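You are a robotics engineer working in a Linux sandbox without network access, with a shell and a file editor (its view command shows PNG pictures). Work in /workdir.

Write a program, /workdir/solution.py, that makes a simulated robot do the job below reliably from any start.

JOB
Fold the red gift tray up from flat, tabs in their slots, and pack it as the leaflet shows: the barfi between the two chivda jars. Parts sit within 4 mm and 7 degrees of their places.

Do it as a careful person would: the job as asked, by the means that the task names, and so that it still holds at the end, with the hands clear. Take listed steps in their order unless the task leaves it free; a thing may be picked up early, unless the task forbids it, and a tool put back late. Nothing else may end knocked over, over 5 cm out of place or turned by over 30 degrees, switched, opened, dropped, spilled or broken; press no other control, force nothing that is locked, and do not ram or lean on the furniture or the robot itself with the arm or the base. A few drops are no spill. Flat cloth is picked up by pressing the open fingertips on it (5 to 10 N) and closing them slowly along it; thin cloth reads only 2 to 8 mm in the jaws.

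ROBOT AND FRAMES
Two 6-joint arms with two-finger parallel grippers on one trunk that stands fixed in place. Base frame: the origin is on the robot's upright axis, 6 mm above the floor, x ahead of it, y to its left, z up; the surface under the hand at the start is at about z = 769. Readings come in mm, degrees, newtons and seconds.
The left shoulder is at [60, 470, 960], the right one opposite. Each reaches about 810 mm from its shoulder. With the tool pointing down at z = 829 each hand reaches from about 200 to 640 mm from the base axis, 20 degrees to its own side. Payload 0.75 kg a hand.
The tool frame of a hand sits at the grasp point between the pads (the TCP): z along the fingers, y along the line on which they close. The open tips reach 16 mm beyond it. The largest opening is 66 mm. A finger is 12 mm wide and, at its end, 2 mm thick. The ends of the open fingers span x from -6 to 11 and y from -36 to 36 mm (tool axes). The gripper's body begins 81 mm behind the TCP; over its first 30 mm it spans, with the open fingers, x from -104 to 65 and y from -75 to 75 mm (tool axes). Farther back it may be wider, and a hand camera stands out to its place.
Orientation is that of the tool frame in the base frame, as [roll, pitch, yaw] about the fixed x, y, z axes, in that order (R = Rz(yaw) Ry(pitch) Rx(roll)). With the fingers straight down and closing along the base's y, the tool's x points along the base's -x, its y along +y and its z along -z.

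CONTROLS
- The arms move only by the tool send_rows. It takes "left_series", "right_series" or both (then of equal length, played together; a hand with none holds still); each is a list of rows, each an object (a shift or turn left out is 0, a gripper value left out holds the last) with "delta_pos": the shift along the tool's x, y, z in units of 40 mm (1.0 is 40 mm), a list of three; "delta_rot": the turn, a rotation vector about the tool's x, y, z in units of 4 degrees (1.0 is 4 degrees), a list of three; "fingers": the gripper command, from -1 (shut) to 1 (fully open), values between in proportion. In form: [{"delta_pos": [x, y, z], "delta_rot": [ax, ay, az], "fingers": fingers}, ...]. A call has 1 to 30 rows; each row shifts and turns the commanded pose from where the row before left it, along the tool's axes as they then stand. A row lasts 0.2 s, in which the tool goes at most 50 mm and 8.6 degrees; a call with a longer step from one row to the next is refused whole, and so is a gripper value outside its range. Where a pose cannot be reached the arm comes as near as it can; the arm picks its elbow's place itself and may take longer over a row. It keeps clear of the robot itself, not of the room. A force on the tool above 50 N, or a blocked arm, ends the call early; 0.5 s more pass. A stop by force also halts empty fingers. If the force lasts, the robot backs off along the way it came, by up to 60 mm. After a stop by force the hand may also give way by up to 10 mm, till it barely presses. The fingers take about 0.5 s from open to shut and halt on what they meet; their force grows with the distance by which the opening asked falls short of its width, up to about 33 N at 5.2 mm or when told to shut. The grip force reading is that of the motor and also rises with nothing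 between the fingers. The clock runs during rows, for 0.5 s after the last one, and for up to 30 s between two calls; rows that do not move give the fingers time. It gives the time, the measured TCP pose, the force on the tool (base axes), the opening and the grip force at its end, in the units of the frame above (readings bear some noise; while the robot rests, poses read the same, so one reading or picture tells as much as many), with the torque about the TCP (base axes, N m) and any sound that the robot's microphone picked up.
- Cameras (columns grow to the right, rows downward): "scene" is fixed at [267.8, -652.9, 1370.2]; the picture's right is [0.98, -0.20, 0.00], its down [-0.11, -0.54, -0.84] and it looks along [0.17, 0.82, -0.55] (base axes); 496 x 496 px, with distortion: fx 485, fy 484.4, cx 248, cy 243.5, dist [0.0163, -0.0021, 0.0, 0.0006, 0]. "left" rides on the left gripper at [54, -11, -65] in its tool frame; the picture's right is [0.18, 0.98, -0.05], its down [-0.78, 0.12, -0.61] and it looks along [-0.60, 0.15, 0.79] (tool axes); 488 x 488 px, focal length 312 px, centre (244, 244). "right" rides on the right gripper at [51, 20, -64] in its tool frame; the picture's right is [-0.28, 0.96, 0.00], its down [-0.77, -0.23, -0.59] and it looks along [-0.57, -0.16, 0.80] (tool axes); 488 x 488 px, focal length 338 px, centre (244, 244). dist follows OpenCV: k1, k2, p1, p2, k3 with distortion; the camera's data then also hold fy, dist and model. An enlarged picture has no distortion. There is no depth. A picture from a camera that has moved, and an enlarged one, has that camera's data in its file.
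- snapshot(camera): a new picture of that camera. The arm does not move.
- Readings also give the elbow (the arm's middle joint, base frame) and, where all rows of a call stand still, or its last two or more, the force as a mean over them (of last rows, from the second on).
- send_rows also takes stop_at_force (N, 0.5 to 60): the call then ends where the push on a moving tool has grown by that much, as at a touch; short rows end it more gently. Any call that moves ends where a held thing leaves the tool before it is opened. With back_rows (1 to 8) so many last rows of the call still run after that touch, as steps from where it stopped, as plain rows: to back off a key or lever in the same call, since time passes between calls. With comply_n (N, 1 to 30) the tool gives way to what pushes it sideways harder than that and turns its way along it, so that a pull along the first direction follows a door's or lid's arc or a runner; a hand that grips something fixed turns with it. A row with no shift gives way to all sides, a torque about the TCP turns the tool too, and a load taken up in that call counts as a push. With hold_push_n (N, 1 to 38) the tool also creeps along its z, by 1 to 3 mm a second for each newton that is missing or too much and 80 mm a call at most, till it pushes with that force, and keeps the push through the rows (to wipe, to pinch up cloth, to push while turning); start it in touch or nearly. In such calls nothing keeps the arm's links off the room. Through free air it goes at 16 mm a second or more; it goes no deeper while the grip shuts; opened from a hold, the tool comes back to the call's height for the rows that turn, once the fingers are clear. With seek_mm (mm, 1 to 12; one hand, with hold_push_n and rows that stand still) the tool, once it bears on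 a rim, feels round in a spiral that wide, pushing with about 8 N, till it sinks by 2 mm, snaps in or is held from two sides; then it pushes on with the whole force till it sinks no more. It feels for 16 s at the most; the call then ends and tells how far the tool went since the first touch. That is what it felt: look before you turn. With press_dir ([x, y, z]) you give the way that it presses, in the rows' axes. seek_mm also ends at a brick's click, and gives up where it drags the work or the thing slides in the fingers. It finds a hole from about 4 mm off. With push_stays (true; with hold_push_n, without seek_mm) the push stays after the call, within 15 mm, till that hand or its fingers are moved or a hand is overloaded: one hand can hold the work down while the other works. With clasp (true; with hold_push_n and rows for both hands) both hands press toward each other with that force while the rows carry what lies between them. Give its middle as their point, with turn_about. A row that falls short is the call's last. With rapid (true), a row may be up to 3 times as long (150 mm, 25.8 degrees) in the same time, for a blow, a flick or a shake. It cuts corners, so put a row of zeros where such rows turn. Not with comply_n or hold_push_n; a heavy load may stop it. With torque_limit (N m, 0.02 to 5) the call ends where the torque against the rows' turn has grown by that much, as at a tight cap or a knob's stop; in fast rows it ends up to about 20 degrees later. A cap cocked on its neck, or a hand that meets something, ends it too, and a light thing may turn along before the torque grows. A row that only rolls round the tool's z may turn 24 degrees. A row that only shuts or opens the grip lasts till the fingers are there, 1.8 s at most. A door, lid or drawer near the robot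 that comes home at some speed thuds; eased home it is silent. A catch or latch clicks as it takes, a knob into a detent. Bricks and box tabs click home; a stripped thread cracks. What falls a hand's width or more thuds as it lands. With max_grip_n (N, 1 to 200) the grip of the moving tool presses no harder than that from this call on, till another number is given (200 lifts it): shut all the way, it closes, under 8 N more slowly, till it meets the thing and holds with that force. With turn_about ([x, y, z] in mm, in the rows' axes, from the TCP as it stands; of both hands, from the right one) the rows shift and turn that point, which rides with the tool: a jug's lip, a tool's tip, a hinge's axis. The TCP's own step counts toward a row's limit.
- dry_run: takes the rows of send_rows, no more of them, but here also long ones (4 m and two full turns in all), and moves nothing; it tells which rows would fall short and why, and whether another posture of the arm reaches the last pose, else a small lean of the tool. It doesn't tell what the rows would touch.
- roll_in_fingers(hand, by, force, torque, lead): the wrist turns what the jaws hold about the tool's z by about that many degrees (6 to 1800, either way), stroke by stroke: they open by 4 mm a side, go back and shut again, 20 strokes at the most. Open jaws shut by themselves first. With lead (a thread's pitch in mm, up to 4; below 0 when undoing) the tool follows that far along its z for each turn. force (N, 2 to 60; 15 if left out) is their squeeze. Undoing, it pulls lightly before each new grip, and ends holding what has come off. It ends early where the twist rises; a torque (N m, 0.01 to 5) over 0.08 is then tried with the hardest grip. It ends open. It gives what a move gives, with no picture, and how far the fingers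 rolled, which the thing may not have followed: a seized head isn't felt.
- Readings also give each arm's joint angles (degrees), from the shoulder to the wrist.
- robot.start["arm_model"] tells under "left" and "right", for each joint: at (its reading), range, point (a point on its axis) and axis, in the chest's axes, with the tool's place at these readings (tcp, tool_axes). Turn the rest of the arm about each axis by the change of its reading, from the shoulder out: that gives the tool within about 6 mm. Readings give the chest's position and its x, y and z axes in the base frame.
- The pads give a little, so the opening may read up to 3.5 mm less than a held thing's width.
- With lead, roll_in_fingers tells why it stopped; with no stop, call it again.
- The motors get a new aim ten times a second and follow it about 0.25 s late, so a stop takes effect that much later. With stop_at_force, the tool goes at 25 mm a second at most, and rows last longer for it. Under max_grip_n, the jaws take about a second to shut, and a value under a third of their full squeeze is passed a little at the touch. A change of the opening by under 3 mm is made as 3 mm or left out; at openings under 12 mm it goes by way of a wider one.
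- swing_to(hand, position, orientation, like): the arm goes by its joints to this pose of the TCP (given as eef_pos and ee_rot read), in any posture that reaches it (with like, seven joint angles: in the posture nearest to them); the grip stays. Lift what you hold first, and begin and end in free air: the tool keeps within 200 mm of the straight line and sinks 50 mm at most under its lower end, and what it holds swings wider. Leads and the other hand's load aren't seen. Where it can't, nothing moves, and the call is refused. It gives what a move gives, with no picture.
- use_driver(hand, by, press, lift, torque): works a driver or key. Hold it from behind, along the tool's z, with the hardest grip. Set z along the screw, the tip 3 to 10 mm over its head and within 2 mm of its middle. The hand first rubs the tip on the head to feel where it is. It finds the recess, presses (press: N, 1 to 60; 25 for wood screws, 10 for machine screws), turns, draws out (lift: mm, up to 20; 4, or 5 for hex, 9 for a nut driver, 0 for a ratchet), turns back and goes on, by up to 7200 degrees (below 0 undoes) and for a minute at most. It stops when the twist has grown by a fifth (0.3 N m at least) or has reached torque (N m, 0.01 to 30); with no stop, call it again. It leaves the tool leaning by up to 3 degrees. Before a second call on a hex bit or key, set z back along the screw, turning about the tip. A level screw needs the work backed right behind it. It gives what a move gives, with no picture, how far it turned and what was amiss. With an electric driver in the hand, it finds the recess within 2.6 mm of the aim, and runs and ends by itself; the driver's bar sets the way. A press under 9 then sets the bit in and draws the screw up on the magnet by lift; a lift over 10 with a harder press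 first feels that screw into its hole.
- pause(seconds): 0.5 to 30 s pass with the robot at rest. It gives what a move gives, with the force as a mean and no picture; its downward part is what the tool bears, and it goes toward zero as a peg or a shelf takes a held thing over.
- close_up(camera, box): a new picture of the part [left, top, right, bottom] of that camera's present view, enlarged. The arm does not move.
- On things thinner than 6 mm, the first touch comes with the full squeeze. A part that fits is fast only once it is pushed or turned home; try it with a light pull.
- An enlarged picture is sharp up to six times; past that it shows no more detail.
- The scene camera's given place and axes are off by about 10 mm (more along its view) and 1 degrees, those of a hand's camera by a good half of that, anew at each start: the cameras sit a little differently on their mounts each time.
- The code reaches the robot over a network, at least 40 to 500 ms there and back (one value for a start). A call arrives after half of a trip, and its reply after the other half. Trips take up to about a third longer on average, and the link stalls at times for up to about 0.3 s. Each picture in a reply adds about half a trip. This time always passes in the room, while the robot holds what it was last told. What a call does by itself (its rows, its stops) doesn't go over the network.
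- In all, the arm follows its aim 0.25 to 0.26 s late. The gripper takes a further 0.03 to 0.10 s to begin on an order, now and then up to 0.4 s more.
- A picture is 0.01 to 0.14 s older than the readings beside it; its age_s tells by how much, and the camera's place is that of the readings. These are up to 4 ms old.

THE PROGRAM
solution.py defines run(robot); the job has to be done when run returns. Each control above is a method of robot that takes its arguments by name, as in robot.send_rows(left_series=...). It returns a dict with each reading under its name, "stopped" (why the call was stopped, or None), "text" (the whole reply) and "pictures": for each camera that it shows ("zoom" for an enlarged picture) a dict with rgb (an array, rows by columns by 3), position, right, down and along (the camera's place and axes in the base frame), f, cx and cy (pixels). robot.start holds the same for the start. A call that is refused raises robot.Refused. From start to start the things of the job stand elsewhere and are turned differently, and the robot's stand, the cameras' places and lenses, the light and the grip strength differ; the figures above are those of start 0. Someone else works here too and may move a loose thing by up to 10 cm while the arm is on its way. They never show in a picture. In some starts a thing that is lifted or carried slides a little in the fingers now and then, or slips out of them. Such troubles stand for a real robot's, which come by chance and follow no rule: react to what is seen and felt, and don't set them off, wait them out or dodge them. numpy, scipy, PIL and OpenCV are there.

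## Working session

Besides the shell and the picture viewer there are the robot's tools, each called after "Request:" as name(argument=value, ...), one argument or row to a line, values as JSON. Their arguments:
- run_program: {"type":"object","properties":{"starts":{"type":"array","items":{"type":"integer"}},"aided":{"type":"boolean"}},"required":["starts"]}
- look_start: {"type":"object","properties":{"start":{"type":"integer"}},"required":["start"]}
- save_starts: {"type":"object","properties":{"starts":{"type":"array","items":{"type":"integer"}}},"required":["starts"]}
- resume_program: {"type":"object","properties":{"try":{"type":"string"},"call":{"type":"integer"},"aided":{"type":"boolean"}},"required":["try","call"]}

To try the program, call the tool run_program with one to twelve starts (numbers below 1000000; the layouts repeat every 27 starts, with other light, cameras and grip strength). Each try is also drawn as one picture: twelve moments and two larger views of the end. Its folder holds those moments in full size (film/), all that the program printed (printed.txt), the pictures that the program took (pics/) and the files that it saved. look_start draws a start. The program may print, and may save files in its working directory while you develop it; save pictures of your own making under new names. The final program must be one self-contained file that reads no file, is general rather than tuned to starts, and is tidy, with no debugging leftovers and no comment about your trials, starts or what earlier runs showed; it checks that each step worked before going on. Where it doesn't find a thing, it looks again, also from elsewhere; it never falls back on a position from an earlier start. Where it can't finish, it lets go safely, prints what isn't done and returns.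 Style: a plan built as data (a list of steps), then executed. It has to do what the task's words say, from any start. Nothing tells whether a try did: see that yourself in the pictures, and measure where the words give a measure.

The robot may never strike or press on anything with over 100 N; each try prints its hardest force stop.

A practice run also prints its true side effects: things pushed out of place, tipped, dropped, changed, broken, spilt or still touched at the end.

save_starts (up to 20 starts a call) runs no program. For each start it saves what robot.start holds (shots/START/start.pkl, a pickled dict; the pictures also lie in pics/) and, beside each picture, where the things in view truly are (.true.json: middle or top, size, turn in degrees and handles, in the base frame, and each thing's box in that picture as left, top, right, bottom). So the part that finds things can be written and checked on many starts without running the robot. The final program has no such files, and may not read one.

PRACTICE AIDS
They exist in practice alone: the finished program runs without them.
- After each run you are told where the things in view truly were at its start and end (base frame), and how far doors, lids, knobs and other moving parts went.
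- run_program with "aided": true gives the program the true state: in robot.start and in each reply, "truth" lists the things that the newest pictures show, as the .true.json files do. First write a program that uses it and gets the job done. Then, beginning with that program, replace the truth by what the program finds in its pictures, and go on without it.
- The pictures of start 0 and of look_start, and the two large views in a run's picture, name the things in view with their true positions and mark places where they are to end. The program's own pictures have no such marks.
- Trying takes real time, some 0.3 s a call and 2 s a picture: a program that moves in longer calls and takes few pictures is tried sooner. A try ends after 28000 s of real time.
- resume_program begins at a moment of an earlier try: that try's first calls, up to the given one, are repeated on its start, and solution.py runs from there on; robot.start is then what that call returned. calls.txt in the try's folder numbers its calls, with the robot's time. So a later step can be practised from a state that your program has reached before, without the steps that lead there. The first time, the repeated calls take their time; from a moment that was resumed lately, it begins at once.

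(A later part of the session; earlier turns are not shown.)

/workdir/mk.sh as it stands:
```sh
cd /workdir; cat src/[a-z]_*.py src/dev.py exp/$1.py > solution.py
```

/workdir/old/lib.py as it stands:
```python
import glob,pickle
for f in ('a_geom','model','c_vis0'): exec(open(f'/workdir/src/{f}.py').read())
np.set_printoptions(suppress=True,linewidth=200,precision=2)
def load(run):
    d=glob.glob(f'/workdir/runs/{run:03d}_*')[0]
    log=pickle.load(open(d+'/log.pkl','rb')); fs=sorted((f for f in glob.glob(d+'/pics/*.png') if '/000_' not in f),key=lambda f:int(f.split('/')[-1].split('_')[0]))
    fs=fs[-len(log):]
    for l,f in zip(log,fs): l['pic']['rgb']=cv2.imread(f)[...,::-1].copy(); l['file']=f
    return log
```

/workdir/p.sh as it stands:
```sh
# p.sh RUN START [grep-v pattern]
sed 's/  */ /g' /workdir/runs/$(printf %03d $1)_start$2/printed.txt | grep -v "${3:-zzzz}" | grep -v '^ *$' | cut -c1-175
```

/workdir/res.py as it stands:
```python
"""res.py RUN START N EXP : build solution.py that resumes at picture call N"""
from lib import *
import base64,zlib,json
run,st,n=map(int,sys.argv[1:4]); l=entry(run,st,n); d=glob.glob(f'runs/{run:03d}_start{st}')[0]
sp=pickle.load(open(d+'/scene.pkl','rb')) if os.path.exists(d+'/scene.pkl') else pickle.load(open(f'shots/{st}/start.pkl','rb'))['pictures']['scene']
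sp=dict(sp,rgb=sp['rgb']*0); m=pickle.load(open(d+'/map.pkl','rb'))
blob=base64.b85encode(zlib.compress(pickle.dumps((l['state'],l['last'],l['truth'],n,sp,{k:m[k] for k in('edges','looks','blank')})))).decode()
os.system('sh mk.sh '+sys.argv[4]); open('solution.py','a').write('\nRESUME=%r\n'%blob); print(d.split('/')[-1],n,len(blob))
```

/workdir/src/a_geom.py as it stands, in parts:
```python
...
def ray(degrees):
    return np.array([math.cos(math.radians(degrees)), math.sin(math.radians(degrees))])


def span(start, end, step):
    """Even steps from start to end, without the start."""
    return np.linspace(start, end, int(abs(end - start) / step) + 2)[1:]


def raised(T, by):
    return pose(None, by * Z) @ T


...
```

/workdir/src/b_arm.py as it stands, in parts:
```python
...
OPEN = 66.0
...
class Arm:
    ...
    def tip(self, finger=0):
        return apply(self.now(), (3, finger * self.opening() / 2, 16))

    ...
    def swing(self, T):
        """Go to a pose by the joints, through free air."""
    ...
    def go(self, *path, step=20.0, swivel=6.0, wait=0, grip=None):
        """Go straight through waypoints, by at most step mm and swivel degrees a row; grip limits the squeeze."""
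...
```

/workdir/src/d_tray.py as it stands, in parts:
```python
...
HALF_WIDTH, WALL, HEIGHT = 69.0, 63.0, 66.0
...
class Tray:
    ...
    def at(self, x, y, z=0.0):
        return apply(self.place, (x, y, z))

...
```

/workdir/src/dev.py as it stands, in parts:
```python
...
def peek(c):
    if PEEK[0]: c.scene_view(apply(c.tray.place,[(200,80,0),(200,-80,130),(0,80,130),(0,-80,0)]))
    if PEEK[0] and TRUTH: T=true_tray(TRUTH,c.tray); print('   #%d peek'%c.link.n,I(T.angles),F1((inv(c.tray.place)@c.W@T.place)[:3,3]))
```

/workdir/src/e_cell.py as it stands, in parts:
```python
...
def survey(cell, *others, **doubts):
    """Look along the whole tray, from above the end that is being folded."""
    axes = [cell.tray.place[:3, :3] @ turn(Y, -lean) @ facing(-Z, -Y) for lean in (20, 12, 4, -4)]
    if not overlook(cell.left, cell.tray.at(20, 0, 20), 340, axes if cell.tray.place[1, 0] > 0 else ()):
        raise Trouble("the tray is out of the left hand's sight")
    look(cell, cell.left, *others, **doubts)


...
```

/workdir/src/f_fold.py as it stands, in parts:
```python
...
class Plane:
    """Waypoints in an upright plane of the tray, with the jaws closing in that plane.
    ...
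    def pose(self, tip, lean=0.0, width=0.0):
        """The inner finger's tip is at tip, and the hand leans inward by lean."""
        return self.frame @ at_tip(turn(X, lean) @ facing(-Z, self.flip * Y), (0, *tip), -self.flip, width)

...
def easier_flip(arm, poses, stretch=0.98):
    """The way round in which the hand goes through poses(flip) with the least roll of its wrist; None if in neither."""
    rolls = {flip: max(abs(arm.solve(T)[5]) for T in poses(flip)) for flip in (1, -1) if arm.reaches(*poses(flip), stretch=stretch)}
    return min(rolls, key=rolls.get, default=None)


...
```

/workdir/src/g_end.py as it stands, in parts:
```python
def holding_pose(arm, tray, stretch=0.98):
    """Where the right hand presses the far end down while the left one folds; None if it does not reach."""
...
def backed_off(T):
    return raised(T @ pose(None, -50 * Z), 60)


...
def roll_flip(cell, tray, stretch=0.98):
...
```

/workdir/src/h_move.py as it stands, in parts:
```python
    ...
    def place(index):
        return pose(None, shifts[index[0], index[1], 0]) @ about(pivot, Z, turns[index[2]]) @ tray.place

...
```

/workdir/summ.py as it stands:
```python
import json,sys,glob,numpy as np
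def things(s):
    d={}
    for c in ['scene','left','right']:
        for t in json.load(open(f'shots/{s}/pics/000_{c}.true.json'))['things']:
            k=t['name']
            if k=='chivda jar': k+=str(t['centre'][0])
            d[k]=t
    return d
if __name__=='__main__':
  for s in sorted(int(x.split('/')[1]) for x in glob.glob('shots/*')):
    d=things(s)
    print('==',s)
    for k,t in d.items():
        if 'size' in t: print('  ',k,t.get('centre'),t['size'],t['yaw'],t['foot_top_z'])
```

```bash
cd /workdir && ls runs | tail -12; ls runs/043_start2; sh p.sh 43 2 | tail -50; cat lib.py v3.py
```

```text
037_start3
038_start16
038_start2
038_start21
039_start21
040_start16
040_start2
041_start16
041_start2
042_start2
043_start2
044_start2
calls.txt
film
film.png
log.pkl
map.pkl
pics
printed.txt
scene.pkl
solution.py
#198 t361 look l at 394 257 71 | 82 79 75 -5 -8 -5 -1 0 14 0 0 1 | ex 0.98 || err 1.4 -1.6 0.0 -0.3 | 81 80 74 -5 -8 -5 0 0 12 0 0 0
 #200 l fold_ear tips 158.3 -45.4 69.5 / 152.5 -110.9 69.3 err 0.7 -0.0 0.1 F -1 -2 4 w 65.7 0.1
 #201 l fold_ear tips 154.5 -72.7 27.7 / 154.3 -74.6 27.7 err -0.3 -0.4 -0.8 F 1 -13 0 w 1.9 33.0
 #203 l fold_ear tips 110.6 -19.0 29.0 / 112.5 -19.3 29.0 err -0.4 0.3 0.5 F -1 5 -1 w 1.9 33.3
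 #204 l grip tips 94.1 -18.5 29.1 / 129.4 -23.6 29.1 err -0.1 -1.4 0.6 F 0 -2 -2 w 35.7 0.1
 #205 l fold_ear tips 94.8 -17.2 99.0 / 130.2 -22.4 98.8 err 0.7 -0.3 0.4 F 0 1 -4 w 35.7 0.1
 #206 l grip tips 80.0 -15.4 99.8 / 145.0 -24.9 99.6 err 0.7 -0.6 1.2 F 0 -1 -4 w 65.7 0.0
#208 t382 look l at 394 257 71 | 82 81 75 75 -8 -5 -1 0 14 0 0 1 | ex 0.98 || err 1.5 -1.8 0.0 -0.1 | 81 81 74 74 -8 -5 0 0 12 0 0 0
 #210 l roll_end tips 253.9 -0.2 14.0 / 253.9 -0.2 14.0 err -1.1 -0.2 0.1 F 1 0 3 w 0.0 26.0
 #211 l roll_end tips 233.6 0.7 2.2 / 233.6 0.7 2.2 err 2.5 0.8 -0.7 F 9 -9 -4 w 0.0 25.1
 #213 l roll_end tips 133.0 -0.6 114.8 / 167.4 -0.6 77.9 err 3.7 -0.5 1.5 F 7 -9 -2 w 50.4 0.1
 #216 l roll_end tips 65.4 -1.2 48.5 / 112.4 -1.1 49.4 err 2.3 -0.9 10.1 F 3 4 23 w 47.0 0.0
 #218 l roll_end tips 76.3 -1.3 48.1 / 108.8 -1.2 48.1 err 0.1 -1.0 9.7 F 0 3 26 w 32.5 33.4
 #219 l roll_end tips 73.0 -1.8 43.7 / 110.0 -2.0 43.6 err -2.2 -1.6 5.3 F -2 -1 17 w 37.0 0.2
 #220 l roll_end tips 82.1 -2.0 42.9 / 109.0 -2.1 42.9 err -1.9 -1.8 9.2 F -1 4 22 w 26.9 25.7
 #221 l roll_end tips 80.8 -1.2 36.8 / 108.7 -1.3 36.8 err -1.8 -1.1 3.1 F 0 -3 16 w 27.9 22.8
 #222 l roll_end tips 92.3 -0.5 31.6 / 108.3 -0.6 31.5 err -1.7 -0.4 4.8 F -2 3 17 w 16.0 29.4
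 #223 l roll_end tips 90.0 1.4 24.6 / 109.9 1.3 24.4 err -2.0 1.2 -2.3 F -3 -2 6 w 19.9 1.0
 #224 l roll_end tips 99.8 1.3 22.1 / 108.2 1.2 22.0 err -1.5 1.2 6.0 F -3 6 22 w 8.4 16.7
 #226 l roll_end tips 99.9 1.1 22.0 / 108.5 1.1 22.7 err -1.2 1.1 0.7 F 1 1 -1 w 8.6 17.9
 #227 l roll_end tips 100.1 0.9 20.5 / 110.2 1.0 22.1 err -0.1 0.9 0.1 F 3 9 12 w 10.3 33.3
 #228 l roll_end tips 99.8 0.7 19.2 / 113.4 1.0 22.6 err 1.3 0.7 0.1 F 4 10 11 w 14.1 32.9
 #229 l roll_end tips 100.0 0.5 17.6 / 117.1 0.8 23.5 err 3.1 0.5 0.1 F 6 8 10 w 18.1 33.0
 #230 l roll_end tips 99.7 -0.3 16.2 / 120.1 0.3 25.2 err 4.4 -0.1 0.7 F 5 7 12 w 22.3 32.8
 #231 l roll_end tips 90.1 -0.9 13.1 / 120.8 -0.9 27.6 err -0.6 -1.0 0.2 F 1 4 1 w 34.0 1.4
 #232 l roll_end tips 101.3 0.8 95.4 / 101.3 0.8 95.4 err -0.7 0.9 0.4 F 2 -2 -4 w 0.0 22.9
 #234 l roll_end tips 101.0 1.0 70.0 / 101.0 1.0 70.0 err -1.0 1.0 3.0 F -1 0 27 w 0.0 23.5
 #235 l roll_end tips 101.5 -0.1 128.9 / 101.5 -0.1 128.9 err -0.5 -0.1 -1.1 F 1 0 -5 w 0.0 22.7
 #236 l grip tips 68.6 -0.4 129.6 / 134.3 0.0 129.7 err -0.6 -0.2 -0.3 F 1 -2 -4 w 65.7 0.0
#238 t440 look l at 400 271 71 | 81 81 88 88 -4 -4 68 90 90 0 0 1 | ex 0.78 || err 17.6 -1.4 0.0 -0.4 | 81 80 80 79 -8 -5 50 35 72 0 0 0
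 #239 r let_up tips -166.6 -18.7 109.0 / -166.7 31.3 109.1 err 0.1 5.3 1.9 F 15 -2 -2 w 50.0 0.1
#242 t447 look l at 394 260 71 | 81 80 85 85 -6 -2 58 90 90 2 0 4 | ex 0.88 || err 8.2 -1.0 0.0 -0.3 | 81 80 80 79 -8 -5 49 35 72 0 0 0
SLIDE
#244 t452 glance l at 394 261 -109 | 80 81 -2 -6 85 85 2 0 4 58 90 90 | ex 0.93 || err -9.4 1.1 0.0 -0.2 | 80 81 -5 -8 79 80 0 0 0 49 35 72
 #245 l slide tips 16.5 -45.5 74.6 / 16.6 -111.2 74.7 err 0.1 -1.2 -1.3 F -1 1 4 w 65.7 0.1
 #246 l slide tips 16.6 -66.9 37.7 / 16.6 -69.0 37.7 err 0.2 1.3 -0.3 F 0 -3 1 w 2.1 19.5
 #248 l slide tips 20.2 105.3 39.2 / 19.3 107.0 39.2 err 1.1 -0.2 -1.8 F 3 12 -1 w 1.9 33.3
 #249 l slide tips 14.2 -48.1 37.2 / 14.2 -88.0 37.0 err -1.1 0.9 -0.9 F 2 3 2 w 39.9 0.0
 #250 l rise tips 14.1 -48.1 129.5 / 14.0 -88.0 129.6 err -1.1 1.0 1.6 F 0 1 -6 w 39.9 0.0
 #251 l grip tips 14.0 -35.3 132.7 / 13.9 -101.0 132.7 err -1.2 0.8 4.7 F 2 2 -4 w 65.7 0.0
#253 t472 glance l at 422 183 101 | 81 80 -5 -9 87 84 1 0 1 49 90 90 | ex 0.88 || err -4.6 -0.5 0.0 -0.3 | 80 81 -5 -8 78 79 0 0 0 48 35 72
#255 t475 glance l at 419 188 101 | 81 80 -5 -9 87 84 1 0 1 49 90 90 | ex 0.92 || err 0.3 0.8 0.0 -0.3 | 80 81 -5 -8 78 79 0 0 0 48 35 72
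#264 t491 look l at 426 185 102 | 81 81 -5 -8 88 85 -1 0 15 42 90 90 | ex 0.95 || err -2.8 -0.8 0.0 -0.8 | 80 81 -5 -8 78 79 0 0 13 48 35 72
 #266 r hold_down tips -123.6 -26.9 21.3 / -123.4 23.3 21.1 err -1.5 -1.7 1.1 F -9 14 2 w 50.2 0.3
 #267 r hold_down tips -123.3 -24.6 5.6 / -123.5 25.1 4.6 err -0.9 0.5 -0.8 F -3 9 29 w 49.8 0.2
 #269 l fold_ear tips 157.5 45.9 68.9 / 151.8 111.6 69.2 err -0.2 1.3 -0.4 F -1 -1 3 w 65.9 0.0
 #270 l fold_ear tips 156.2 71.2 28.4 / 156.1 73.1 28.4 err 1.4 -1.1 -0.1 F 4 5 1 w 1.9 33.2
 STOPPED stopped in row 19 (left hand): the arm was blocked; the commanded pose is now the measured one
 #271 l fold_ear tips 157.2 -6.3 27.2 / 167.6 -5.7 28.0 err 0.0 0.0 0.0 F -3 -8 3 w 10.5 32.0
FAIL Trouble('the left hand was stopped: stopped in row 19 (left hand): the arm was blocked; the commanded pose is now the measured one') [('trial', 1260), ('end', 1268), ('fo
import glob,pickle,time,os,sys
for f in sorted(glob.glob('/workdir/src/[a-z]_*.py')): exec(compile(open(f).read(),f,'exec'))
np.set_printoptions(suppress=True,linewidth=200,precision=2)
from summ import things
class Fake:
    def __init__(s,n): s.start=pickle.load(open(f'/workdir/shots/{n}/start.pkl','rb'))
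def overlay(v,solids=(),k=1):
    im=cv2.resize(v.rgb[...,::-1].copy(),None,fx=k,fy=k,interpolation=cv2.INTER_CUBIC); fr=cv2.resize(v.free,None,fx=k,fy=k)
    im[fr==0]=im[fr==0]*0.7+(70,0,0)
    if len(solids):
        for o in v.outlines(solids): cv2.polylines(im,[np.int32(((o+.5)*k-.5)*16)],True,(0,255,255),1,cv2.LINE_AA,4)
        for p,e in zip(v.border,v.misses(solids)): cv2.circle(im,tuple(np.int32((p+.5)*k)),1,(0,255,0) if abs(e)<2 else (255,0,255),-1)
    return im
def sheet(ims,cols,size=400,name='/workdir/pics/m1.png'):
    ims=[cv2.resize(i,(size,size*i.shape[0]//i.shape[1]),interpolation=cv2.INTER_AREA) for i in ims]; ims+=[ims[0]*0]*(-len(ims)%cols)
    cv2.imwrite(name,np.vstack([np.hstack(ims[i:i+cols]) for i in range(0,len(ims),cols)]))
class Obj: pass
def load(run,start=None):
    d=glob.glob(f'/workdir/runs/{run:03d}_start{"*" if start is None else start}')[0]
    log=pickle.load(open(d+'/log.pkl','rb')); fs=sorted((f for f in glob.glob(d+'/pics/*.png') if '/000_' not in f),key=lambda f:int(f.split('/')[-1].split('_')[0]))
    for l,f in zip(log,fs[-len(log):]): l['file']=f
    return log
def cell_of(l,st=None):
    d=pickle.loads((st or l)['state']); c=Cell.__new__(Cell); c.link=Obj(); c.link.last=l['last']
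    for h in SIDE:
        a=Arm.__new__(Arm); a.__dict__.update(d.pop(h)); ch=Chain.__new__(Chain); ch.__dict__.update(a.chain); a.chain=ch; a.link=c.link; setattr(c,h,a)
    c.__dict__.update(d); c.tray=c.tray and Tray(*c.tray); return c
def view_of(l,c=None):
    c=c or cell_of(l); c.link.last=l['last']; p=dict(l['pic'],rgb=cv2.imread(l['file'])[...,::-1].copy())
    if l['cam']=='scene': return View(p,c.scene_fix@camera_pose(p),c.balls())
    c.link.call=lambda *a,**k:{'pictures':{l['cam']:p}}
    return c.hand_view(getattr(c,l['cam']))
NAMES=['front wall','back wall','left front ear','left back ear','right front ear','right back ear']+[a+b for a in('left ','right ') for b in('outer wall','wall top','inner wall')]
def true_tray(truth,like):
    t=truth['gift tray']; T=Tray(level(*t['centre'][:2],t['centre'][2]-1.5,t['yaw']+180),[truth.get(n,{}).get('now',0) for n in NAMES])
    return T if T.place[:3,0]@like.place[:3,0]>0 else T.reversed()
def I(a): return ' '.join('%d'%round(x) for x in a)
def F1(a): return ' '.join('%.1f'%x for x in a)
def entry(run,start,n): return next(l for l in load(run,start) if l['n']==n)
"""v3.py run start n n ... : raw pictures (fK = film frame K)"""
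from lib import *
r,s=map(int,sys.argv[1:3]); L={l['n']:l for l in load(r,s)}; F=sorted(glob.glob(f'runs/{r:03d}_start{s}/film/*'))
ns=sys.argv[3:] or [str(n) for n in L]
ims=[cv2.resize(cv2.imread(F[int(n[1:])] if n[0]=='f' else L[int(n)]['file']),(488,488)) for n in ns]
sheet(ims,min(len(ims),3 if len(ims)<7 else 4 if len(ims)<13 else 5),400 if len(ims)<7 else 320 if len(ims)<13 else 270); print(ns)
for n in ns:
    if n[0]!='f' and 'gift tray' in L[int(n)]['truth']: l=L[int(n)]; t=true_tray(l['truth'],cell_of(l).tray); print(n,I(t.angles),t.place[:3,3])
```

View /workdir/start0/pics/000_scene.png

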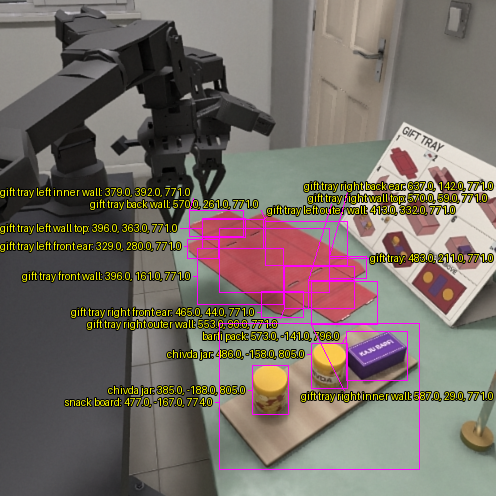

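```bash
cd /workdir && sed -n '/^def on_flap/,/^# -.* moving/p' runs/043_start2/solution.py | head -70; grep -n "def roll_stroke" -A22 runs/043_start2/solution.py | head -40; python3 v3.py 43 2 214 217 225 233
```

```text
def on_flap(outer, top, inner, out=0.0):
    """A place near the end of the inner wall, with the three creases of the end folded so far."""
    angle = outer + top + inner
    return (END_CREASES[0], CARD / 2) + WALL * ray(outer) + 7 * ray(outer + top) + 52 * ray(angle) + out * ray(angle - 90)


def roll_stroke(at):
    """The waypoints in which the fingers get under the end flap, lift it, and curl it over the ears."""
    def curled(outer, angle, height):
        tip = on_flap(outer, 0.35 * (angle - outer), 0.65 * (angle - outer), 1)
        across = (END_CREASES[0], CARD / 2) + height * ray(outer) + 1.5 * ray(outer - 90) - tip
        return at(tip, heading(across), min(OPEN, np.linalg.norm(across)), 3 * (angle > 175))

    under = [at((260, 100), -47), at((255, 14), -47), at((255, 3), -47), at((231, 3), -47, 0, 2)]
    lift = [at(on_flap(0, 0, a), -47) for a in span(0, 45, 3)] + [at(on_flap(a, 11, 33), -47, min(50, 1.5 * a)) for a in span(0, 60, 4)]
    return under, lift, [curled(*row) for row in ((78, 140, 48), (84, 160, 48), (86, 180, 48), (87, 200, 45), (89, 218, 38))]


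def roll_flip(cell, tray, stretch=0.98):
    def poses(flip):
        at = Plane(tray, 0, 0, 0, flip)
        under, lift, curl = roll_stroke(at)
        return [w[0] for w in under + lift[15::5] + curl + [at((101, 15)), at((101, 15), 22), at((90, 110))]]

    return easier_flip(cell.left, poses, stretch)


def roll_end(cell):
    arm, flip = cell.left, roll_flip(cell, cell.tray)
    if flip is None:
        raise Trouble("the end flap is out of reach")
    at = Plane(cell.tray, 0, 0, 0, flip)
    under, lift, curl = roll_stroke(at)
    arm.swing(under[0][0])
    arm.go(under[1], step=12, grip=200)
    arm.trim()
    arm.go(*under[2:], step=4)
    arm.go(*lift)
    peek(cell)
    arm.go(*curl, step=4, swivel=3)
    peek(cell)
    clicks = cell.link.clicks
    for _ in range(6):
        width, height = max(9, arm.opening() - 12), max(16, arm.tip(-flip)[2] - cell.table - 10)
        arm.go(at((110 - width, height), 0, width, 5, OPEN), step=2, wait=6)
        width = arm.opening()
        if width < 10:
            break
        arm.go(at((108 - width, height), 0, width + 4, 5), wait=2)
    peek(cell)
    outer = np.array([110, arm.tip(flip)[2] - cell.table])
    for lean in (5, 10, 15, 20, 25):
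        arm.go(at(outer - 9 * ray(lean), lean, 9, 8, OPEN), swivel=2, wait=1)
        if cell.link.clicks >= clicks + 2:
            break
    arm.go((arm.aim, 36), wait=2)
    arm.go(at((87, 25), 0, 36), at((87, 95), 0, 36), at((102, 95)), wait=1)
    peek(cell)
    arm.go(at((102, 72)), at((102, 67)), at((102, 67), 0, 0, 22), step=6, wait=2)
    arm.go(at((102, 72)), at((102, HOVER)))
    before = cell.tray
    cell.tray = before.bent(dict.fromkeys(ENDS[1] + [EARS[1, 1], EARS[1, -1]], 90) | dict.fromkeys(WALLS.values(), 87))
    survey(cell, before)


# ---------------------------------------------------------------- moving the tray
1020:def roll_stroke(at):
1021-    """The waypoints in which the fingers get under the end flap, lift it, and curl it over the ears."""
1022-    def curled(outer, angle, height):
1023-        tip = on_flap(outer, 0.35 * (angle - outer), 0.65 * (angle - outer), 1)
1024-        across = (END_CREASES[0], CARD / 2) + height * ray(outer) + 1.5 * ray(outer - 90) - tip
1025-        return at(tip, heading(across), min(OPEN, np.linalg.norm(across)), 3 * (angle > 175))
1026-
1027-    under = [at((260, 100), -47), at((255, 14), -47), at((255, 3), -47), at((231, 3), -47, 0, 2)]
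1028-    lift = [at(on_flap(0, 0, a), -47) for a in span(0, 45, 3)] + [at(on_flap(a, 11, 33), -47, min(50, 1.5 * a)) for a in span(0, 60, 4)]
1029-    return under, lift, [curled(*row) for row in ((78, 140, 48), (84, 160, 48), (86, 180, 48), (87, 200, 45), (89, 218, 38))]
1030-
1031-
1032-def roll_flip(cell, tray, stretch=0.98):
1033-    def poses(flip):
1034-        at = Plane(tray, 0, 0, 0, flip)
1035-        under, lift, curl = roll_stroke(at)
1036-        return [w[0] for w in under + lift[15::5] + curl + [at((101, 15)), at((101, 15), 22), at((90, 110))]]
1037-
1038-    return easier_flip(cell.left, poses, stretch)
1039-
1040-
1041-def roll_end(cell):
1042-    arm, flip = cell.left, roll_flip(cell, cell.tray)
['214', '217', '225', '233']
214 76 76 79 79 -8 -5 58 10 33 2 0 0 [396.  250.  811.5]
217 76 76 92 92 -8 -5 91 20 99 0 0 0 [396.  250.  808.5]
225 83 83 90 90 -8 -5 90 60 120 0 0 0 [396.  250.  808.5]
233 81 80 80 79 -8 -5 50 37 72 0 0 0 [397.  249.  808.5]
```

View /workdir/pics/m1.png

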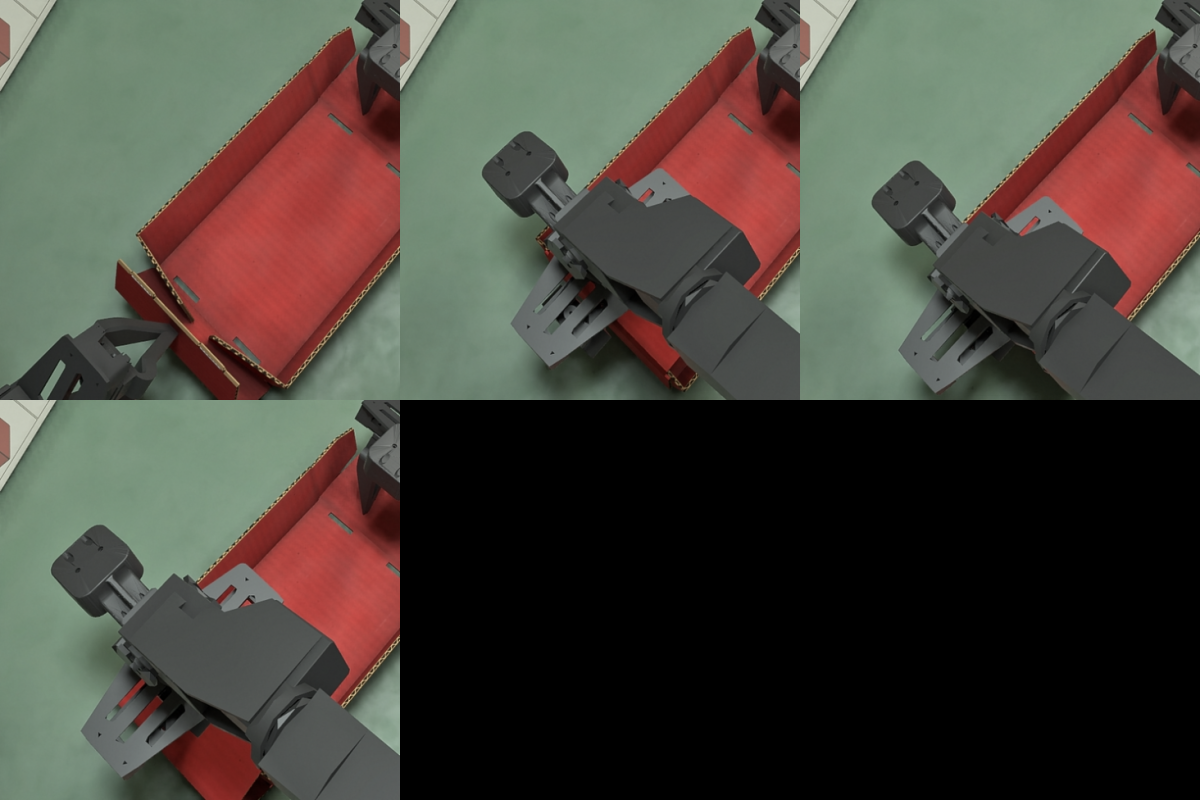

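```bash
cd /workdir && cat > exp/e7.py <<'E'
def trial(c):
    arm=c.left; flip=roll_flip(c,c.tray); at=Plane(c.tray,0,0,0,flip)
    arm.go(at((99,22),0,14),wait=1)
    arm.go(at((100,22),0,9,0,OPEN),wait=5,grip=14); peek(c)
    for k,press in enumerate((15,25,32,38,38,38)):
        h=arm.tip(-flip)[2]-c.table
        arm.go(at((100,h),0,9,press,OPEN,toward=285),wait=2); peek(c)
        if c.link.clicks>=2: break
E
python3 res.py 43 2 225 e7
```

```text
043_start2 225 57383
```

Request:
resume_program(
  try="043_start2",
  call=225,
  aided=true,
)

```text
start 2: the program ran to its end; ended at 433 s after 15 calls; force stops 0; side effects: gift right side is still touched; gift left side is still touched; gift left inner is still touched; picture: runs/045_start2/film.png
truly, at the start (base frame, mm): gift tray middle [487.0, 83.0, 810.0], turned -110.0 degrees; barfi pack middle [656.0, -256.0, 835.0], turned 7.0 degrees; chivda jar middle [461.0, -238.0, 844.0], turned -94.0 degrees; chivda jar middle [546.0, -239.0, 844.0], turned -97.0 degrees; gift tray right front ear middle [348.0, -12.0, 810.0], turned to 0.0 degrees (shut 90.0, open 0.0); gift tray front wall middle [392.0, 117.0, 810.0], turned to 0.0 degrees (shut 90.0, open 0.0); gift tray right outer wall middle [440.0, -49.0, 810.0], turned to 0.0 degrees (shut 90.0, open 0.0); gift tray right wall top middle [428.0, -82.0, 810.0], turned to 0.0 degrees (shut 90.0, open 0.0); gift tray right inner wall middle [417.0, -114.0, 810.0], turned to 0.0 degrees (shut 90.0, open 0.0); snack board middle [562.0, -249.0, 813.0], turned -99.0 degrees; gift tray left front ear middle [439.0, 244.0, 810.0], turned to 0.0 degrees (shut 90.0, open 0.0); gift tray right back ear middle [535.0, -79.0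, 810.0], turned to 0.0 degrees (shut 90.0, open 0.0); gift tray back wall middle [582.0, 49.0, 810.0], turned to 0.0 degrees (shut 90.0, open 0.0); gift tray left outer wall middle [534.0, 215.0, 810.0], turned to 0.0 degrees (shut 90.0, open 0.0); gift tray left wall top middle [546.0, 248.0, 810.0], turned to 0.0 degrees (shut 90.0, open 0.0); gift tray left back ear middle [626.0, 178.0, 810.0], turned to 0.0 degrees (shut 90.0, open 0.0)
truly, at the end (base frame, mm): gift tray middle [396.0, 250.0, 810.0], turned -110.0 degrees; barfi pack middle [656.0, -256.0, 835.0], turned 7.0 degrees; chivda jar middle [461.0, -238.0, 844.0], turned -94.0 degrees; chivda jar middle [546.0, -239.0, 844.0], turned -97.0 degrees; gift tray left inner wall middle [430.0, 346.0, 844.0], turned to 114.0 degrees (shut 90.0, open 0.0); gift tray left outer wall middle [432.0, 352.0, 841.0], turned to 90.1 degrees (shut 90.0, open 0.0); gift tray right outer wall middle [349.0, 118.0, 810.0], turned to -0.0 degrees (shut 90.0, open 0.0); gift tray left wall top middle [431.0, 349.0, 874.0], turned to 65.9 degrees (shut 90.0, open 0.0); gift tray left back ear middle [470.0, 335.0, 843.0], turned to 89.7 degrees (shut 90.0, open 0.0); gift tray left front ear middle [392.0, 363.0, 843.0], turned to 89.7 degrees (shut 90.0, open 0.0); gift tray right wall top middle [337.0, 85.0, 810.0], turned to 0.2 degrees (shut 90.0, open 0.0); gift tray right front ear middle [278.0, 148.0, 839.0], turned to -7.8 degrees (shut 90.0, open 0.0); gift tray right back ear middle [421.0, 97.0, 839.0], turned to -4.9 degrees (shut 90.0, open 0.0); gift tray right inner wall middle [325.0, 53.0, 810.0], turned to -0.1 degrees (shut 90.0, open 0.0); gift tray back wall middle [464.0, 226.0, 841.0], turned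 to 83.6 degrees (shut 90.0, open 0.0); gift tray front wall middle [327.0, 274.0, 841.0], turned to 83.6 degrees (shut 90.0, open 0.0)
truly, parts that move: gift tray right front ear turns from 90 (shut) to 0 (open) degrees: 0 at the start, -7.8 to 0 on the way, -7.8 at the end; gift tray front wall turns from 90 (shut) to 0 (open) degrees: 0 at the start, 0 to 90 on the way, 83.6 at the end; gift tray right outer wall turns from 90 (shut) to 0 (open) degrees: 0 at the start, 0 to 2 on the way, -0 at the end; gift tray right wall top turns from 90 (shut) to 0 (open) degrees: 0 at the start, 0 to 0.2 on the way, 0.2 at the end; gift tray right inner wall turns from 90 (shut) to 0 (open) degrees: 0 at the start, -0.1 to 0 on the way, -0.1 at the end; gift tray left front ear turns from 90 (shut) to 0 (open) degrees: 0 at the start, -7.8 to 133.9 on the way, 89.7 at the end; gift tray right back ear turns from 90 (shut) to 0 (open) degrees: 0 at the start, -4.9 to 0 on the way, -4.9 at the end; gift tray back wall turns from 90 (shut) to 0 (open) degrees: 0 at the start, 0 to 90 on the way, 83.6 at the end
```

```bash
cd /workdir && sh p.sh 45 2
```

```text
 #226 l trial tips 96.6 0.9 21.8 / 111.3 0.8 21.7 err -2.0 0.9 -0.3 F -1 0 -6 w 14.7 1.1
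 #227 l trial tips 99.4 0.7 22.5 / 107.8 0.7 22.4 err -0.9 0.7 0.4 F 0 -1 0 w 8.4 22.2
 #228 peek 83 83 90 90 -8 -5 90 59 121 1 0 0 -1.5 1.8 2.0
 #229 l trial tips 99.6 0.7 22.3 / 107.8 0.7 22.3 err -0.8 0.7 -0.2 F -5 2 -1 w 8.2 21.8
 #230 peek 83 83 90 90 -8 -5 90 59 120 1 0 0 -1.5 1.8 2.0
 #231 l trial tips 100.2 1.8 17.9 / 108.4 1.8 18.0 err -0.3 1.6 -4.3 F -6 -2 2 w 8.2 21.2
 #232 peek 83 83 90 90 -8 -5 90 60 120 0 0 0 -1.5 1.8 0.0
 #233 l trial tips 100.4 1.4 17.4 / 108.8 1.4 17.5 err -0.1 1.4 -0.5 F -9 -5 28 w 8.4 21.7
 #234 peek 83 83 90 90 -8 -5 90 61 119 0 0 0 -1.5 1.8 0.0
 #235 l trial tips 100.5 1.7 17.2 / 108.9 1.6 17.3 err -0.0 1.6 -0.2 F -11 -5 33 w 8.4 21.8
 #236 peek 83 83 90 90 -8 -5 90 62 117 0 0 0 -1.5 1.8 0.0
 #237 l trial tips 100.6 1.6 17.0 / 109.0 1.5 17.1 err 0.1 1.5 -0.2 F -10 -3 34 w 8.4 22.0
 #238 peek 84 84 90 90 -8 -5 90 64 116 0 0 0 -1.5 1.8 0.0
 #239 l trial tips 100.6 1.6 16.8 / 109.0 1.5 16.9 err 0.1 1.5 -0.2 F -11 -3 34 w 8.4 22.5
 #240 peek 84 84 90 90 -8 -5 90 66 114 0 0 0 -1.5 1.8 0.0
```

```bash
cd /workdir && cat > exp/e7.py <<'E'
def trial(c):
    arm=c.left; flip=roll_flip(c,c.tray); at=Plane(c.tray,0,0,0,flip)
    for k,(lean,press) in enumerate(((6,15),(12,20),(12,30),(15,34),(18,34),(21,34))):
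        h=arm.tip(-flip)[2]-c.table
        arm.go(at((100,h),lean,9,press,OPEN),wait=2,swivel=2); peek(c)
        if c.link.clicks>=2: break
E
python3 res.py 43 2 225 e7
```

```text
043_start2 225 57383
```

Request:
resume_program(
  try="043_start2",
  call=225,
  aided=true,
)

```text
start 2: the program ran to its end; ended at 432 s after 12 calls; force stops 0; side effects: gift right side is still touched; gift left side is still touched; gift left inner is still touched; picture: runs/046_start2/film.png
truly, at the start (base frame, mm): gift tray middle [487.0, 83.0, 810.0], turned -110.0 degrees; barfi pack middle [656.0, -256.0, 835.0], turned 7.0 degrees; chivda jar middle [461.0, -238.0, 844.0], turned -94.0 degrees; chivda jar middle [546.0, -239.0, 844.0], turned -97.0 degrees; gift tray right front ear middle [348.0, -12.0, 810.0], turned to 0.0 degrees (shut 90.0, open 0.0); gift tray front wall middle [392.0, 117.0, 810.0], turned to 0.0 degrees (shut 90.0, open 0.0); gift tray right outer wall middle [440.0, -49.0, 810.0], turned to 0.0 degrees (shut 90.0, open 0.0); gift tray right wall top middle [428.0, -82.0, 810.0], turned to 0.0 degrees (shut 90.0, open 0.0); gift tray right inner wall middle [417.0, -114.0, 810.0], turned to 0.0 degrees (shut 90.0, open 0.0); snack board middle [562.0, -249.0, 813.0], turned -99.0 degrees; gift tray left front ear middle [439.0, 244.0, 810.0], turned to 0.0 degrees (shut 90.0, open 0.0); gift tray right back ear middle [535.0, -79.0, 810.0], turned to 0.0 degrees (shut 90.0, open 0.0); gift tray back wall middle [582.0, 49.0, 810.0], turned to 0.0 degrees (shut 90.0, open 0.0); gift tray left outer wall middle [534.0, 215.0, 810.0], turned to 0.0 degrees (shut 90.0, open 0.0); gift tray left wall top middle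 [546.0, 248.0, 810.0], turned to 0.0 degrees (shut 90.0, open 0.0); gift tray left back ear middle [626.0, 178.0, 810.0], turned to 0.0 degrees (shut 90.0, open 0.0)
truly, at the end (base frame, mm): gift tray middle [396.0, 250.0, 810.0], turned -110.0 degrees; barfi pack middle [656.0, -256.0, 835.0], turned 7.0 degrees; chivda jar middle [461.0, -238.0, 844.0], turned -94.0 degrees; chivda jar middle [546.0, -239.0, 844.0], turned -97.0 degrees; gift tray left inner wall middle [431.0, 345.0, 844.0], turned to 109.5 degrees (shut 90.0, open 0.0); gift tray left outer wall middle [433.0, 351.0, 841.0], turned to 90.4 degrees (shut 90.0, open 0.0); gift tray right outer wall middle [349.0, 118.0, 810.0], turned to -0.0 degrees (shut 90.0, open 0.0); gift tray left wall top middle [432.0, 348.0, 874.0], turned to 70.6 degrees (shut 90.0, open 0.0); gift tray left back ear middle [471.0, 334.0, 843.0], turned to 90.0 degrees (shut 90.0, open 0.0); gift tray left front ear middle [393.0, 362.0, 843.0], turned to 90.0 degrees (shut 90.0, open 0.0); gift tray right wall top middle [337.0, 85.0, 810.0], turned to 0.2 degrees (shut 90.0, open 0.0); gift tray right front ear middle [278.0, 148.0, 839.0], turned to -7.8 degrees (shut 90.0, open 0.0); gift tray right back ear middle [420.0, 96.0, 839.0], turned to -4.9 degrees (shut 90.0, open 0.0); gift tray right inner wall middle [325.0, 53.0, 810.0], turned to -0.1 degrees (shut 90.0, open 0.0); gift tray back wall middle [464.0, 225.0, 841.0], turned to 83.8 degrees (shut 90.0, open 0.0); gift tray front wall middle [328.0, 274.0, 841.0], turned to 83.8 degrees (shut 90.0, open 0.0)
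truly, parts that move: gift tray right front ear turns from 90 (shut) to 0 (open) degrees: 0 at the start, -7.8 to 0 on the way, -7.8 at the end; gift tray front wall turns from 90 (shut) to 0 (open) degrees: 0 at the start, 0 to 83.8 on the way, 83.8 at the end; gift tray right outer wall turns from 90 (shut) to 0 (open) degrees: 0 at the start, 0 to 0.2 on the way, -0 at the end; gift tray right wall top turns from 90 (shut) to 0 (open) degrees: 0 at the start, 0 to 0.2 on the way, 0.2 at the end; gift tray right inner wall turns from 90 (shut) to 0 (open) degrees: 0 at the start, -0.1 to 0 on the way, -0.1 at the end; gift tray left front ear turns from 90 (shut) to 0 (open) degrees: 0 at the start, 0 to 90 on the way, 90 at the end; gift tray right back ear turns from 90 (shut) to 0 (open) degrees: 0 at the start, -4.9 to 0 on the way, -4.9 at the end; gift tray back wall turns from 90 (shut) to 0 (open) degrees: 0 at the start, 0 to 83.8 on the way, 83.8 at the end
```

```bash
cd /workdir && sh p.sh 46 2
```

```text
 #226 l trial tips 99.7 1.4 22.2 / 108.5 1.5 23.0 err -0.2 1.4 0.1 F 1 6 2 w 8.8 17.9
 #227 peek 83 83 90 90 -8 -5 90 61 119 0 0 0 -1.5 1.8 0.0
 #228 l trial tips 100.0 1.2 20.1 / 111.6 1.5 22.3 err 1.8 1.2 -1.9 F 5 7 15 w 11.8 32.9
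 #229 peek 83 83 90 90 -8 -5 90 65 114 0 0 0 -1.5 1.8 0.0
 #230 l trial tips 100.1 1.2 20.0 / 111.6 1.4 22.2 err 1.8 1.1 0.1 F 4 0 29 w 11.8 33.4
 #231 peek 84 84 90 90 -8 -5 90 66 114 0 0 0 -1.5 1.8 0.0
 #232 l trial tips 99.8 1.2 19.1 / 113.3 1.6 22.4 err 2.7 1.3 -0.3 F 6 5 30 w 13.9 33.1
 #233 peek 84 84 90 90 -8 -5 90 68 112 0 0 0 -1.5 1.8 0.0
 #234 l trial tips 99.6 0.6 18.2 / 115.1 1.1 22.7 err 3.6 0.7 0.0 F 7 7 29 w 16.2 32.8
 #235 peek 84 84 90 90 -8 -5 90 69 111 0 0 0 -1.5 1.8 0.0
 #236 l trial tips 99.6 0.8 16.8 / 117.1 1.5 22.9 err 4.8 0.9 0.3 F 9 6 31 w 18.5 33.3
 #237 peek 84 84 90 90 -8 -5 90 71 110 0 0 0 -1.5 1.8 0.0
```

```bash
cd /workdir && cat > exp/e7.py <<'E'
def trial(c):
    arm=c.left; survey(c)
    side=1
    def poses(flip):
        at=Plane(c.tray,0,side*HALF_WIDTH,side*90,flip); return [at.pose((0,100)),at.pose((-50,8),10)]
    flip=easier_flip(arm,poses); at=Plane(c.tray,0,side*HALF_WIDTH,side*90,flip)
    T=holding_pose(c.right,c.tray); T=pose(None,c.tray.place[:3,:3]@(0,-25*side,0))@T
    c.right.swing(backed_off(T)); c.right.go((backed_off(T),0),(raised(T,14),0),(T,0),(T,0,-20*Z),step=10)
    arm.swing(at.pose((20,110))); arm.go(at((20,100)),at((20,52)),wait=1)
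    arm.go(*[at(52*ray(a)+(0,1.5)+3*ray(a-90)) for a in span(80,150,5)],step=8,wait=1); peek(c)
    arm.go(*[at(52*ray(a)+(0,1.5)+2*ray(a-90),0,0,6) for a in span(150,166,5)],step=8,wait=1); peek(c)
    arm.go(*[at(56*ray(a)+(0,1.5)+3*ray(a-90)) for a in span(166,70,8)],at((30,110)),step=8,wait=1); peek(c)
E
python3 res.py 41 2 183 e7
```

```text
041_start2 183 56200
```

Request:
resume_program(
  try="041_start2",
  call=183,
  aided=true,
)

```text
start 2: the program ran to its end; ended at 354 s after 11 calls; force stops 1, the hardest at 50 N; side effects: gift right side is still touched; picture: runs/047_start2/film.png
truly, at the start (base frame, mm): gift tray middle [487.0, 83.0, 810.0], turned -110.0 degrees; barfi pack middle [656.0, -256.0, 835.0], turned 7.0 degrees; chivda jar middle [461.0, -238.0, 844.0], turned -94.0 degrees; chivda jar middle [546.0, -239.0, 844.0], turned -97.0 degrees; gift tray right front ear middle [348.0, -12.0, 810.0], turned to 0.0 degrees (shut 90.0, open 0.0); gift tray front wall middle [392.0, 117.0, 810.0], turned to 0.0 degrees (shut 90.0, open 0.0); gift tray right outer wall middle [440.0, -49.0, 810.0], turned to 0.0 degrees (shut 90.0, open 0.0); gift tray right wall top middle [428.0, -82.0, 810.0], turned to 0.0 degrees (shut 90.0, open 0.0); gift tray right inner wall middle [417.0, -114.0, 810.0], turned to 0.0 degrees (shut 90.0, open 0.0); snack board middle [562.0, -249.0, 813.0], turned -99.0 degrees; gift tray left front ear middle [439.0, 244.0, 810.0], turned to 0.0 degrees (shut 90.0, open 0.0); gift tray right back ear middle [535.0, -79.0, 810.0], turned to 0.0 degrees (shut 90.0, open 0.0); gift tray back wall middle [582.0, 49.0, 810.0], turned to 0.0 degrees (shut 90.0, open 0.0); gift tray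 left outer wall middle [534.0, 215.0, 810.0], turned to 0.0 degrees (shut 90.0, open 0.0); gift tray left wall top middle [546.0, 248.0, 810.0], turned to 0.0 degrees (shut 90.0, open 0.0); gift tray left back ear middle [626.0, 178.0, 810.0], turned to 0.0 degrees (shut 90.0, open 0.0)
truly, at the end (base frame, mm): gift tray middle [397.0, 251.0, 810.0], turned -109.0 degrees; barfi pack middle [656.0, -256.0, 835.0], turned 7.0 degrees; chivda jar middle [461.0, -238.0, 844.0], turned -94.0 degrees; chivda jar middle [546.0, -239.0, 844.0], turned -97.0 degrees; gift tray right outer wall middle [351.0, 119.0, 810.0], turned to 0.0 degrees (shut 90.0, open 0.0); gift tray right wall top middle [339.0, 86.0, 810.0], turned to 1.0 degrees (shut 90.0, open 0.0); gift tray right back ear middle [425.0, 98.0, 839.0], turned to -5.1 degrees (shut 90.0, open 0.0); gift tray front wall middle [321.0, 278.0, 839.0], turned to 66.8 degrees (shut 90.0, open 0.0); gift tray right inner wall middle [328.0, 54.0, 810.0], turned to 0.1 degrees (shut 90.0, open 0.0); gift tray right front ear middle [272.0, 152.0, 836.0], turned to -8.6 degrees (shut 90.0, open 0.0); gift tray back wall middle [467.0, 227.0, 841.0], turned to 80.3 degrees (shut 90.0, open 0.0); gift tray left front ear middle [362.0, 408.0, 836.0], turned to -8.6 degrees (shut 90.0, open 0.0); gift tray left outer wall middle [444.0, 383.0, 810.0], turned to -0.1 degrees (shut 90.0, open 0.0); gift tray left wall top middle [455.0, 416.0, 810.0], turned to -0.8 degrees (shut 90.0, open 0.0); gift tray left back ear middle [515.0, 354.0, 839.0], turned to -4.9 degrees (shut 90.0, open 0.0); gift tray left inner wall middle [466.0, 448.0, 816.0], turned to 12.7 degrees (shut 90.0, open 0.0)
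truly, parts that move: gift tray right front ear turns from 90 (shut) to 0 (open) degrees: 0 at the start, -18 to 0 on the way, -8.6 at the end; gift tray front wall turns from 90 (shut) to 0 (open) degrees: 0 at the start, 0 to 146.2 on the way, 66.8 at the end; gift tray right outer wall turns from 90 (shut) to 0 (open) degrees: 0 at the start, 0 to 0 on the way, 0 at the end; gift tray right wall top turns from 90 (shut) to 0 (open) degrees: 0 at the start, 0 to 1 on the way, 1 at the end; gift tray right inner wall turns from 90 (shut) to 0 (open) degrees: 0 at the start, -0.1 to 0.1 on the way, 0.1 at the end; gift tray left front ear turns from 90 (shut) to 0 (open) degrees: 0 at the start, -18 to 0 on the way, -8.6 at the end; gift tray right back ear turns from 90 (shut) to 0 (open) degrees: 0 at the start, -5.1 to 0 on the way, -5.1 at the end; gift tray back wall turns from 90 (shut) to 0 (open) degrees: 0 at the start, 0 to 80.3 on the way, 80.3 at the end
```

```bash
cd /workdir && sh p.sh 47 2
```

```text
#185 t334 look l at 394 256 71 | 82 79 -8 -5 -8 -6 0 0 15 0 0 1 | ex 0.99 || err 0.8 -1.2 0.0 -0.2 | 81 80 -8 -5 -8 -5 0 0 12 0 0 0
 #187 r trial tips -122.9 -26.9 8.2 / -122.9 -26.9 8.2 err -0.8 -1.8 2.1 F -10 3 20 w 0.0 24.0
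 #189 l trial tips -0.7 112.3 50.3 / -0.4 70.3 50.0 err -0.6 2.1 -1.9 F 1 0 3 w 42.0 0.1
 #190 l trial tips -0.7 30.4 32.4 / -0.7 18.6 32.4 err -0.7 -0.9 2.3 F 2 10 8 w 11.8 10.0
 #191 peek 140 80 -9 -5 -9 -5 0 0 12 0 0 0 -0.4 0.3 0.0
 #192 l trial tips -0.6 26.9 28.0 / -0.6 14.3 28.0 err -0.6 1.7 12.0 F 4 17 31 w 12.6 12.4
 #193 peek 146 80 -18 -5 -18 -5 0 0 12 0 0 0 -0.4 0.3 0.0
 STOPPED stopped in row 20 (right hand): the force on the tool passed its limit at 50 N (the readings are from after the stop); the commanded pose is now the measured one
 #194 l trial tips -5.7 92.7 80.6 / -5.7 92.7 80.6 err 0.0 0.0 0.0 F -1 -2 4 w 0.0 25.7
FAIL Trouble('the left hand was stopped: stopped in row 20 (right hand): the force on the tool passed its limit at 50 N (the readings are from after the stop); the commanded p
```

```bash
cd /workdir && cat > exp/e7.py <<'E'
def trial(c):
    arm=c.left; flip=roll_flip(c,c.tray); at=Plane(c.tray,0,0,0,flip)
    for k in range(14):
        h=arm.tip(-flip)[2]-c.table
        arm.go(at((100,h),min(k,4),9,34,OPEN,toward=288),wait=5); peek(c)
        if c.link.clicks>=2: break
E
python3 res.py 43 2 225 e7
```

```text
043_start2 225 57383
```

Request:
resume_program(
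  try="043_start2",
  call=225,
  aided=true,
)

```text
start 2: the program ran to its end; ended at 450 s after 28 calls; force stops 0; side effects: gift right side is still touched; gift left side is still touched; gift left inner is still touched; picture: runs/048_start2/film.png
truly, at the start (base frame, mm): gift tray middle [487.0, 83.0, 810.0], turned -110.0 degrees; barfi pack middle [656.0, -256.0, 835.0], turned 7.0 degrees; chivda jar middle [461.0, -238.0, 844.0], turned -94.0 degrees; chivda jar middle [546.0, -239.0, 844.0], turned -97.0 degrees; gift tray right front ear middle [348.0, -12.0, 810.0], turned to 0.0 degrees (shut 90.0, open 0.0); gift tray front wall middle [392.0, 117.0, 810.0], turned to 0.0 degrees (shut 90.0, open 0.0); gift tray right outer wall middle [440.0, -49.0, 810.0], turned to 0.0 degrees (shut 90.0, open 0.0); gift tray right wall top middle [428.0, -82.0, 810.0], turned to 0.0 degrees (shut 90.0, open 0.0); gift tray right inner wall middle [417.0, -114.0, 810.0], turned to 0.0 degrees (shut 90.0, open 0.0); snack board middle [562.0, -249.0, 813.0], turned -99.0 degrees; gift tray left front ear middle [439.0, 244.0, 810.0], turned to 0.0 degrees (shut 90.0, open 0.0); gift tray right back ear middle [535.0, -79.0, 810.0], turned to 0.0 degrees (shut 90.0, open 0.0); gift tray back wall middle [582.0, 49.0, 810.0], turned to 0.0 degrees (shut 90.0, open 0.0); gift tray left outer wall middle [534.0, 215.0, 810.0], turned to 0.0 degrees (shut 90.0, open 0.0); gift tray left wall top middle [546.0, 248.0, 810.0], turned to 0.0 degrees (shut 90.0, open 0.0); gift tray left back ear middle [626.0, 178.0, 810.0], turned to 0.0 degrees (shut 90.0, open 0.0)
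truly, at the end (base frame, mm): gift tray middle [396.0, 250.0, 810.0], turned -110.0 degrees; barfi pack middle [656.0, -256.0, 835.0], turned 7.0 degrees; chivda jar middle [461.0, -238.0, 844.0], turned -94.0 degrees; chivda jar middle [546.0, -239.0, 844.0], turned -97.0 degrees; gift tray left inner wall middle [431.0, 346.0, 844.0], turned to 112.8 degrees (shut 90.0, open 0.0); gift tray left outer wall middle [433.0, 351.0, 841.0], turned to 90.1 degrees (shut 90.0, open 0.0); gift tray right outer wall middle [349.0, 118.0, 810.0], turned to -0.0 degrees (shut 90.0, open 0.0); gift tray left wall top middle [432.0, 348.0, 874.0], turned to 67.2 degrees (shut 90.0, open 0.0); gift tray left back ear middle [471.0, 334.0, 843.0], turned to 89.7 degrees (shut 90.0, open 0.0); gift tray left front ear middle [393.0, 363.0, 843.0], turned to 89.7 degrees (shut 90.0, open 0.0); gift tray right wall top middle [337.0, 85.0, 810.0], turned to 0.2 degrees (shut 90.0, open 0.0); gift tray right front ear middle [278.0, 148.0, 839.0], turned to -7.8 degrees (shut 90.0, open 0.0); gift tray right back ear middle [420.0, 96.0, 839.0], turned to -4.9 degrees (shut 90.0, open 0.0); gift tray right inner wall middle [325.0, 53.0, 810.0], turned to -0.1 degrees (shut 90.0, open 0.0); gift tray back wall middle [464.0, 225.0, 841.0], turned to 83.7 degrees (shut 90.0, open 0.0); gift tray front wall middle [328.0, 274.0, 841.0], turned to 83.7 degrees (shut 90.0, open 0.0)
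truly, parts that move: gift tray right front ear turns from 90 (shut) to 0 (open) degrees: 0 at the start, -7.8 to 0 on the way, -7.8 at the end; gift tray front wall turns from 90 (shut) to 0 (open) degrees: 0 at the start, 0 to 83.7 on the way, 83.7 at the end; gift tray right outer wall turns from 90 (shut) to 0 (open) degrees: 0 at the start, 0 to 0 on the way, -0 at the end; gift tray right wall top turns from 90 (shut) to 0 (open) degrees: 0 at the start, 0 to 0.2 on the way, 0.2 at the end; gift tray right inner wall turns from 90 (shut) to 0 (open) degrees: 0 at the start, -0.1 to 0 on the way, -0.1 at the end; gift tray left front ear turns from 90 (shut) to 0 (open) degrees: 0 at the start, 0 to 90 on the way, 89.7 at the end; gift tray right back ear turns from 90 (shut) to 0 (open) degrees: 0 at the start, -4.9 to 0 on the way, -4.9 at the end; gift tray back wall turns from 90 (shut) to 0 (open) degrees: 0 at the start, 0 to 83.7 on the way, 83.7 at the end
```

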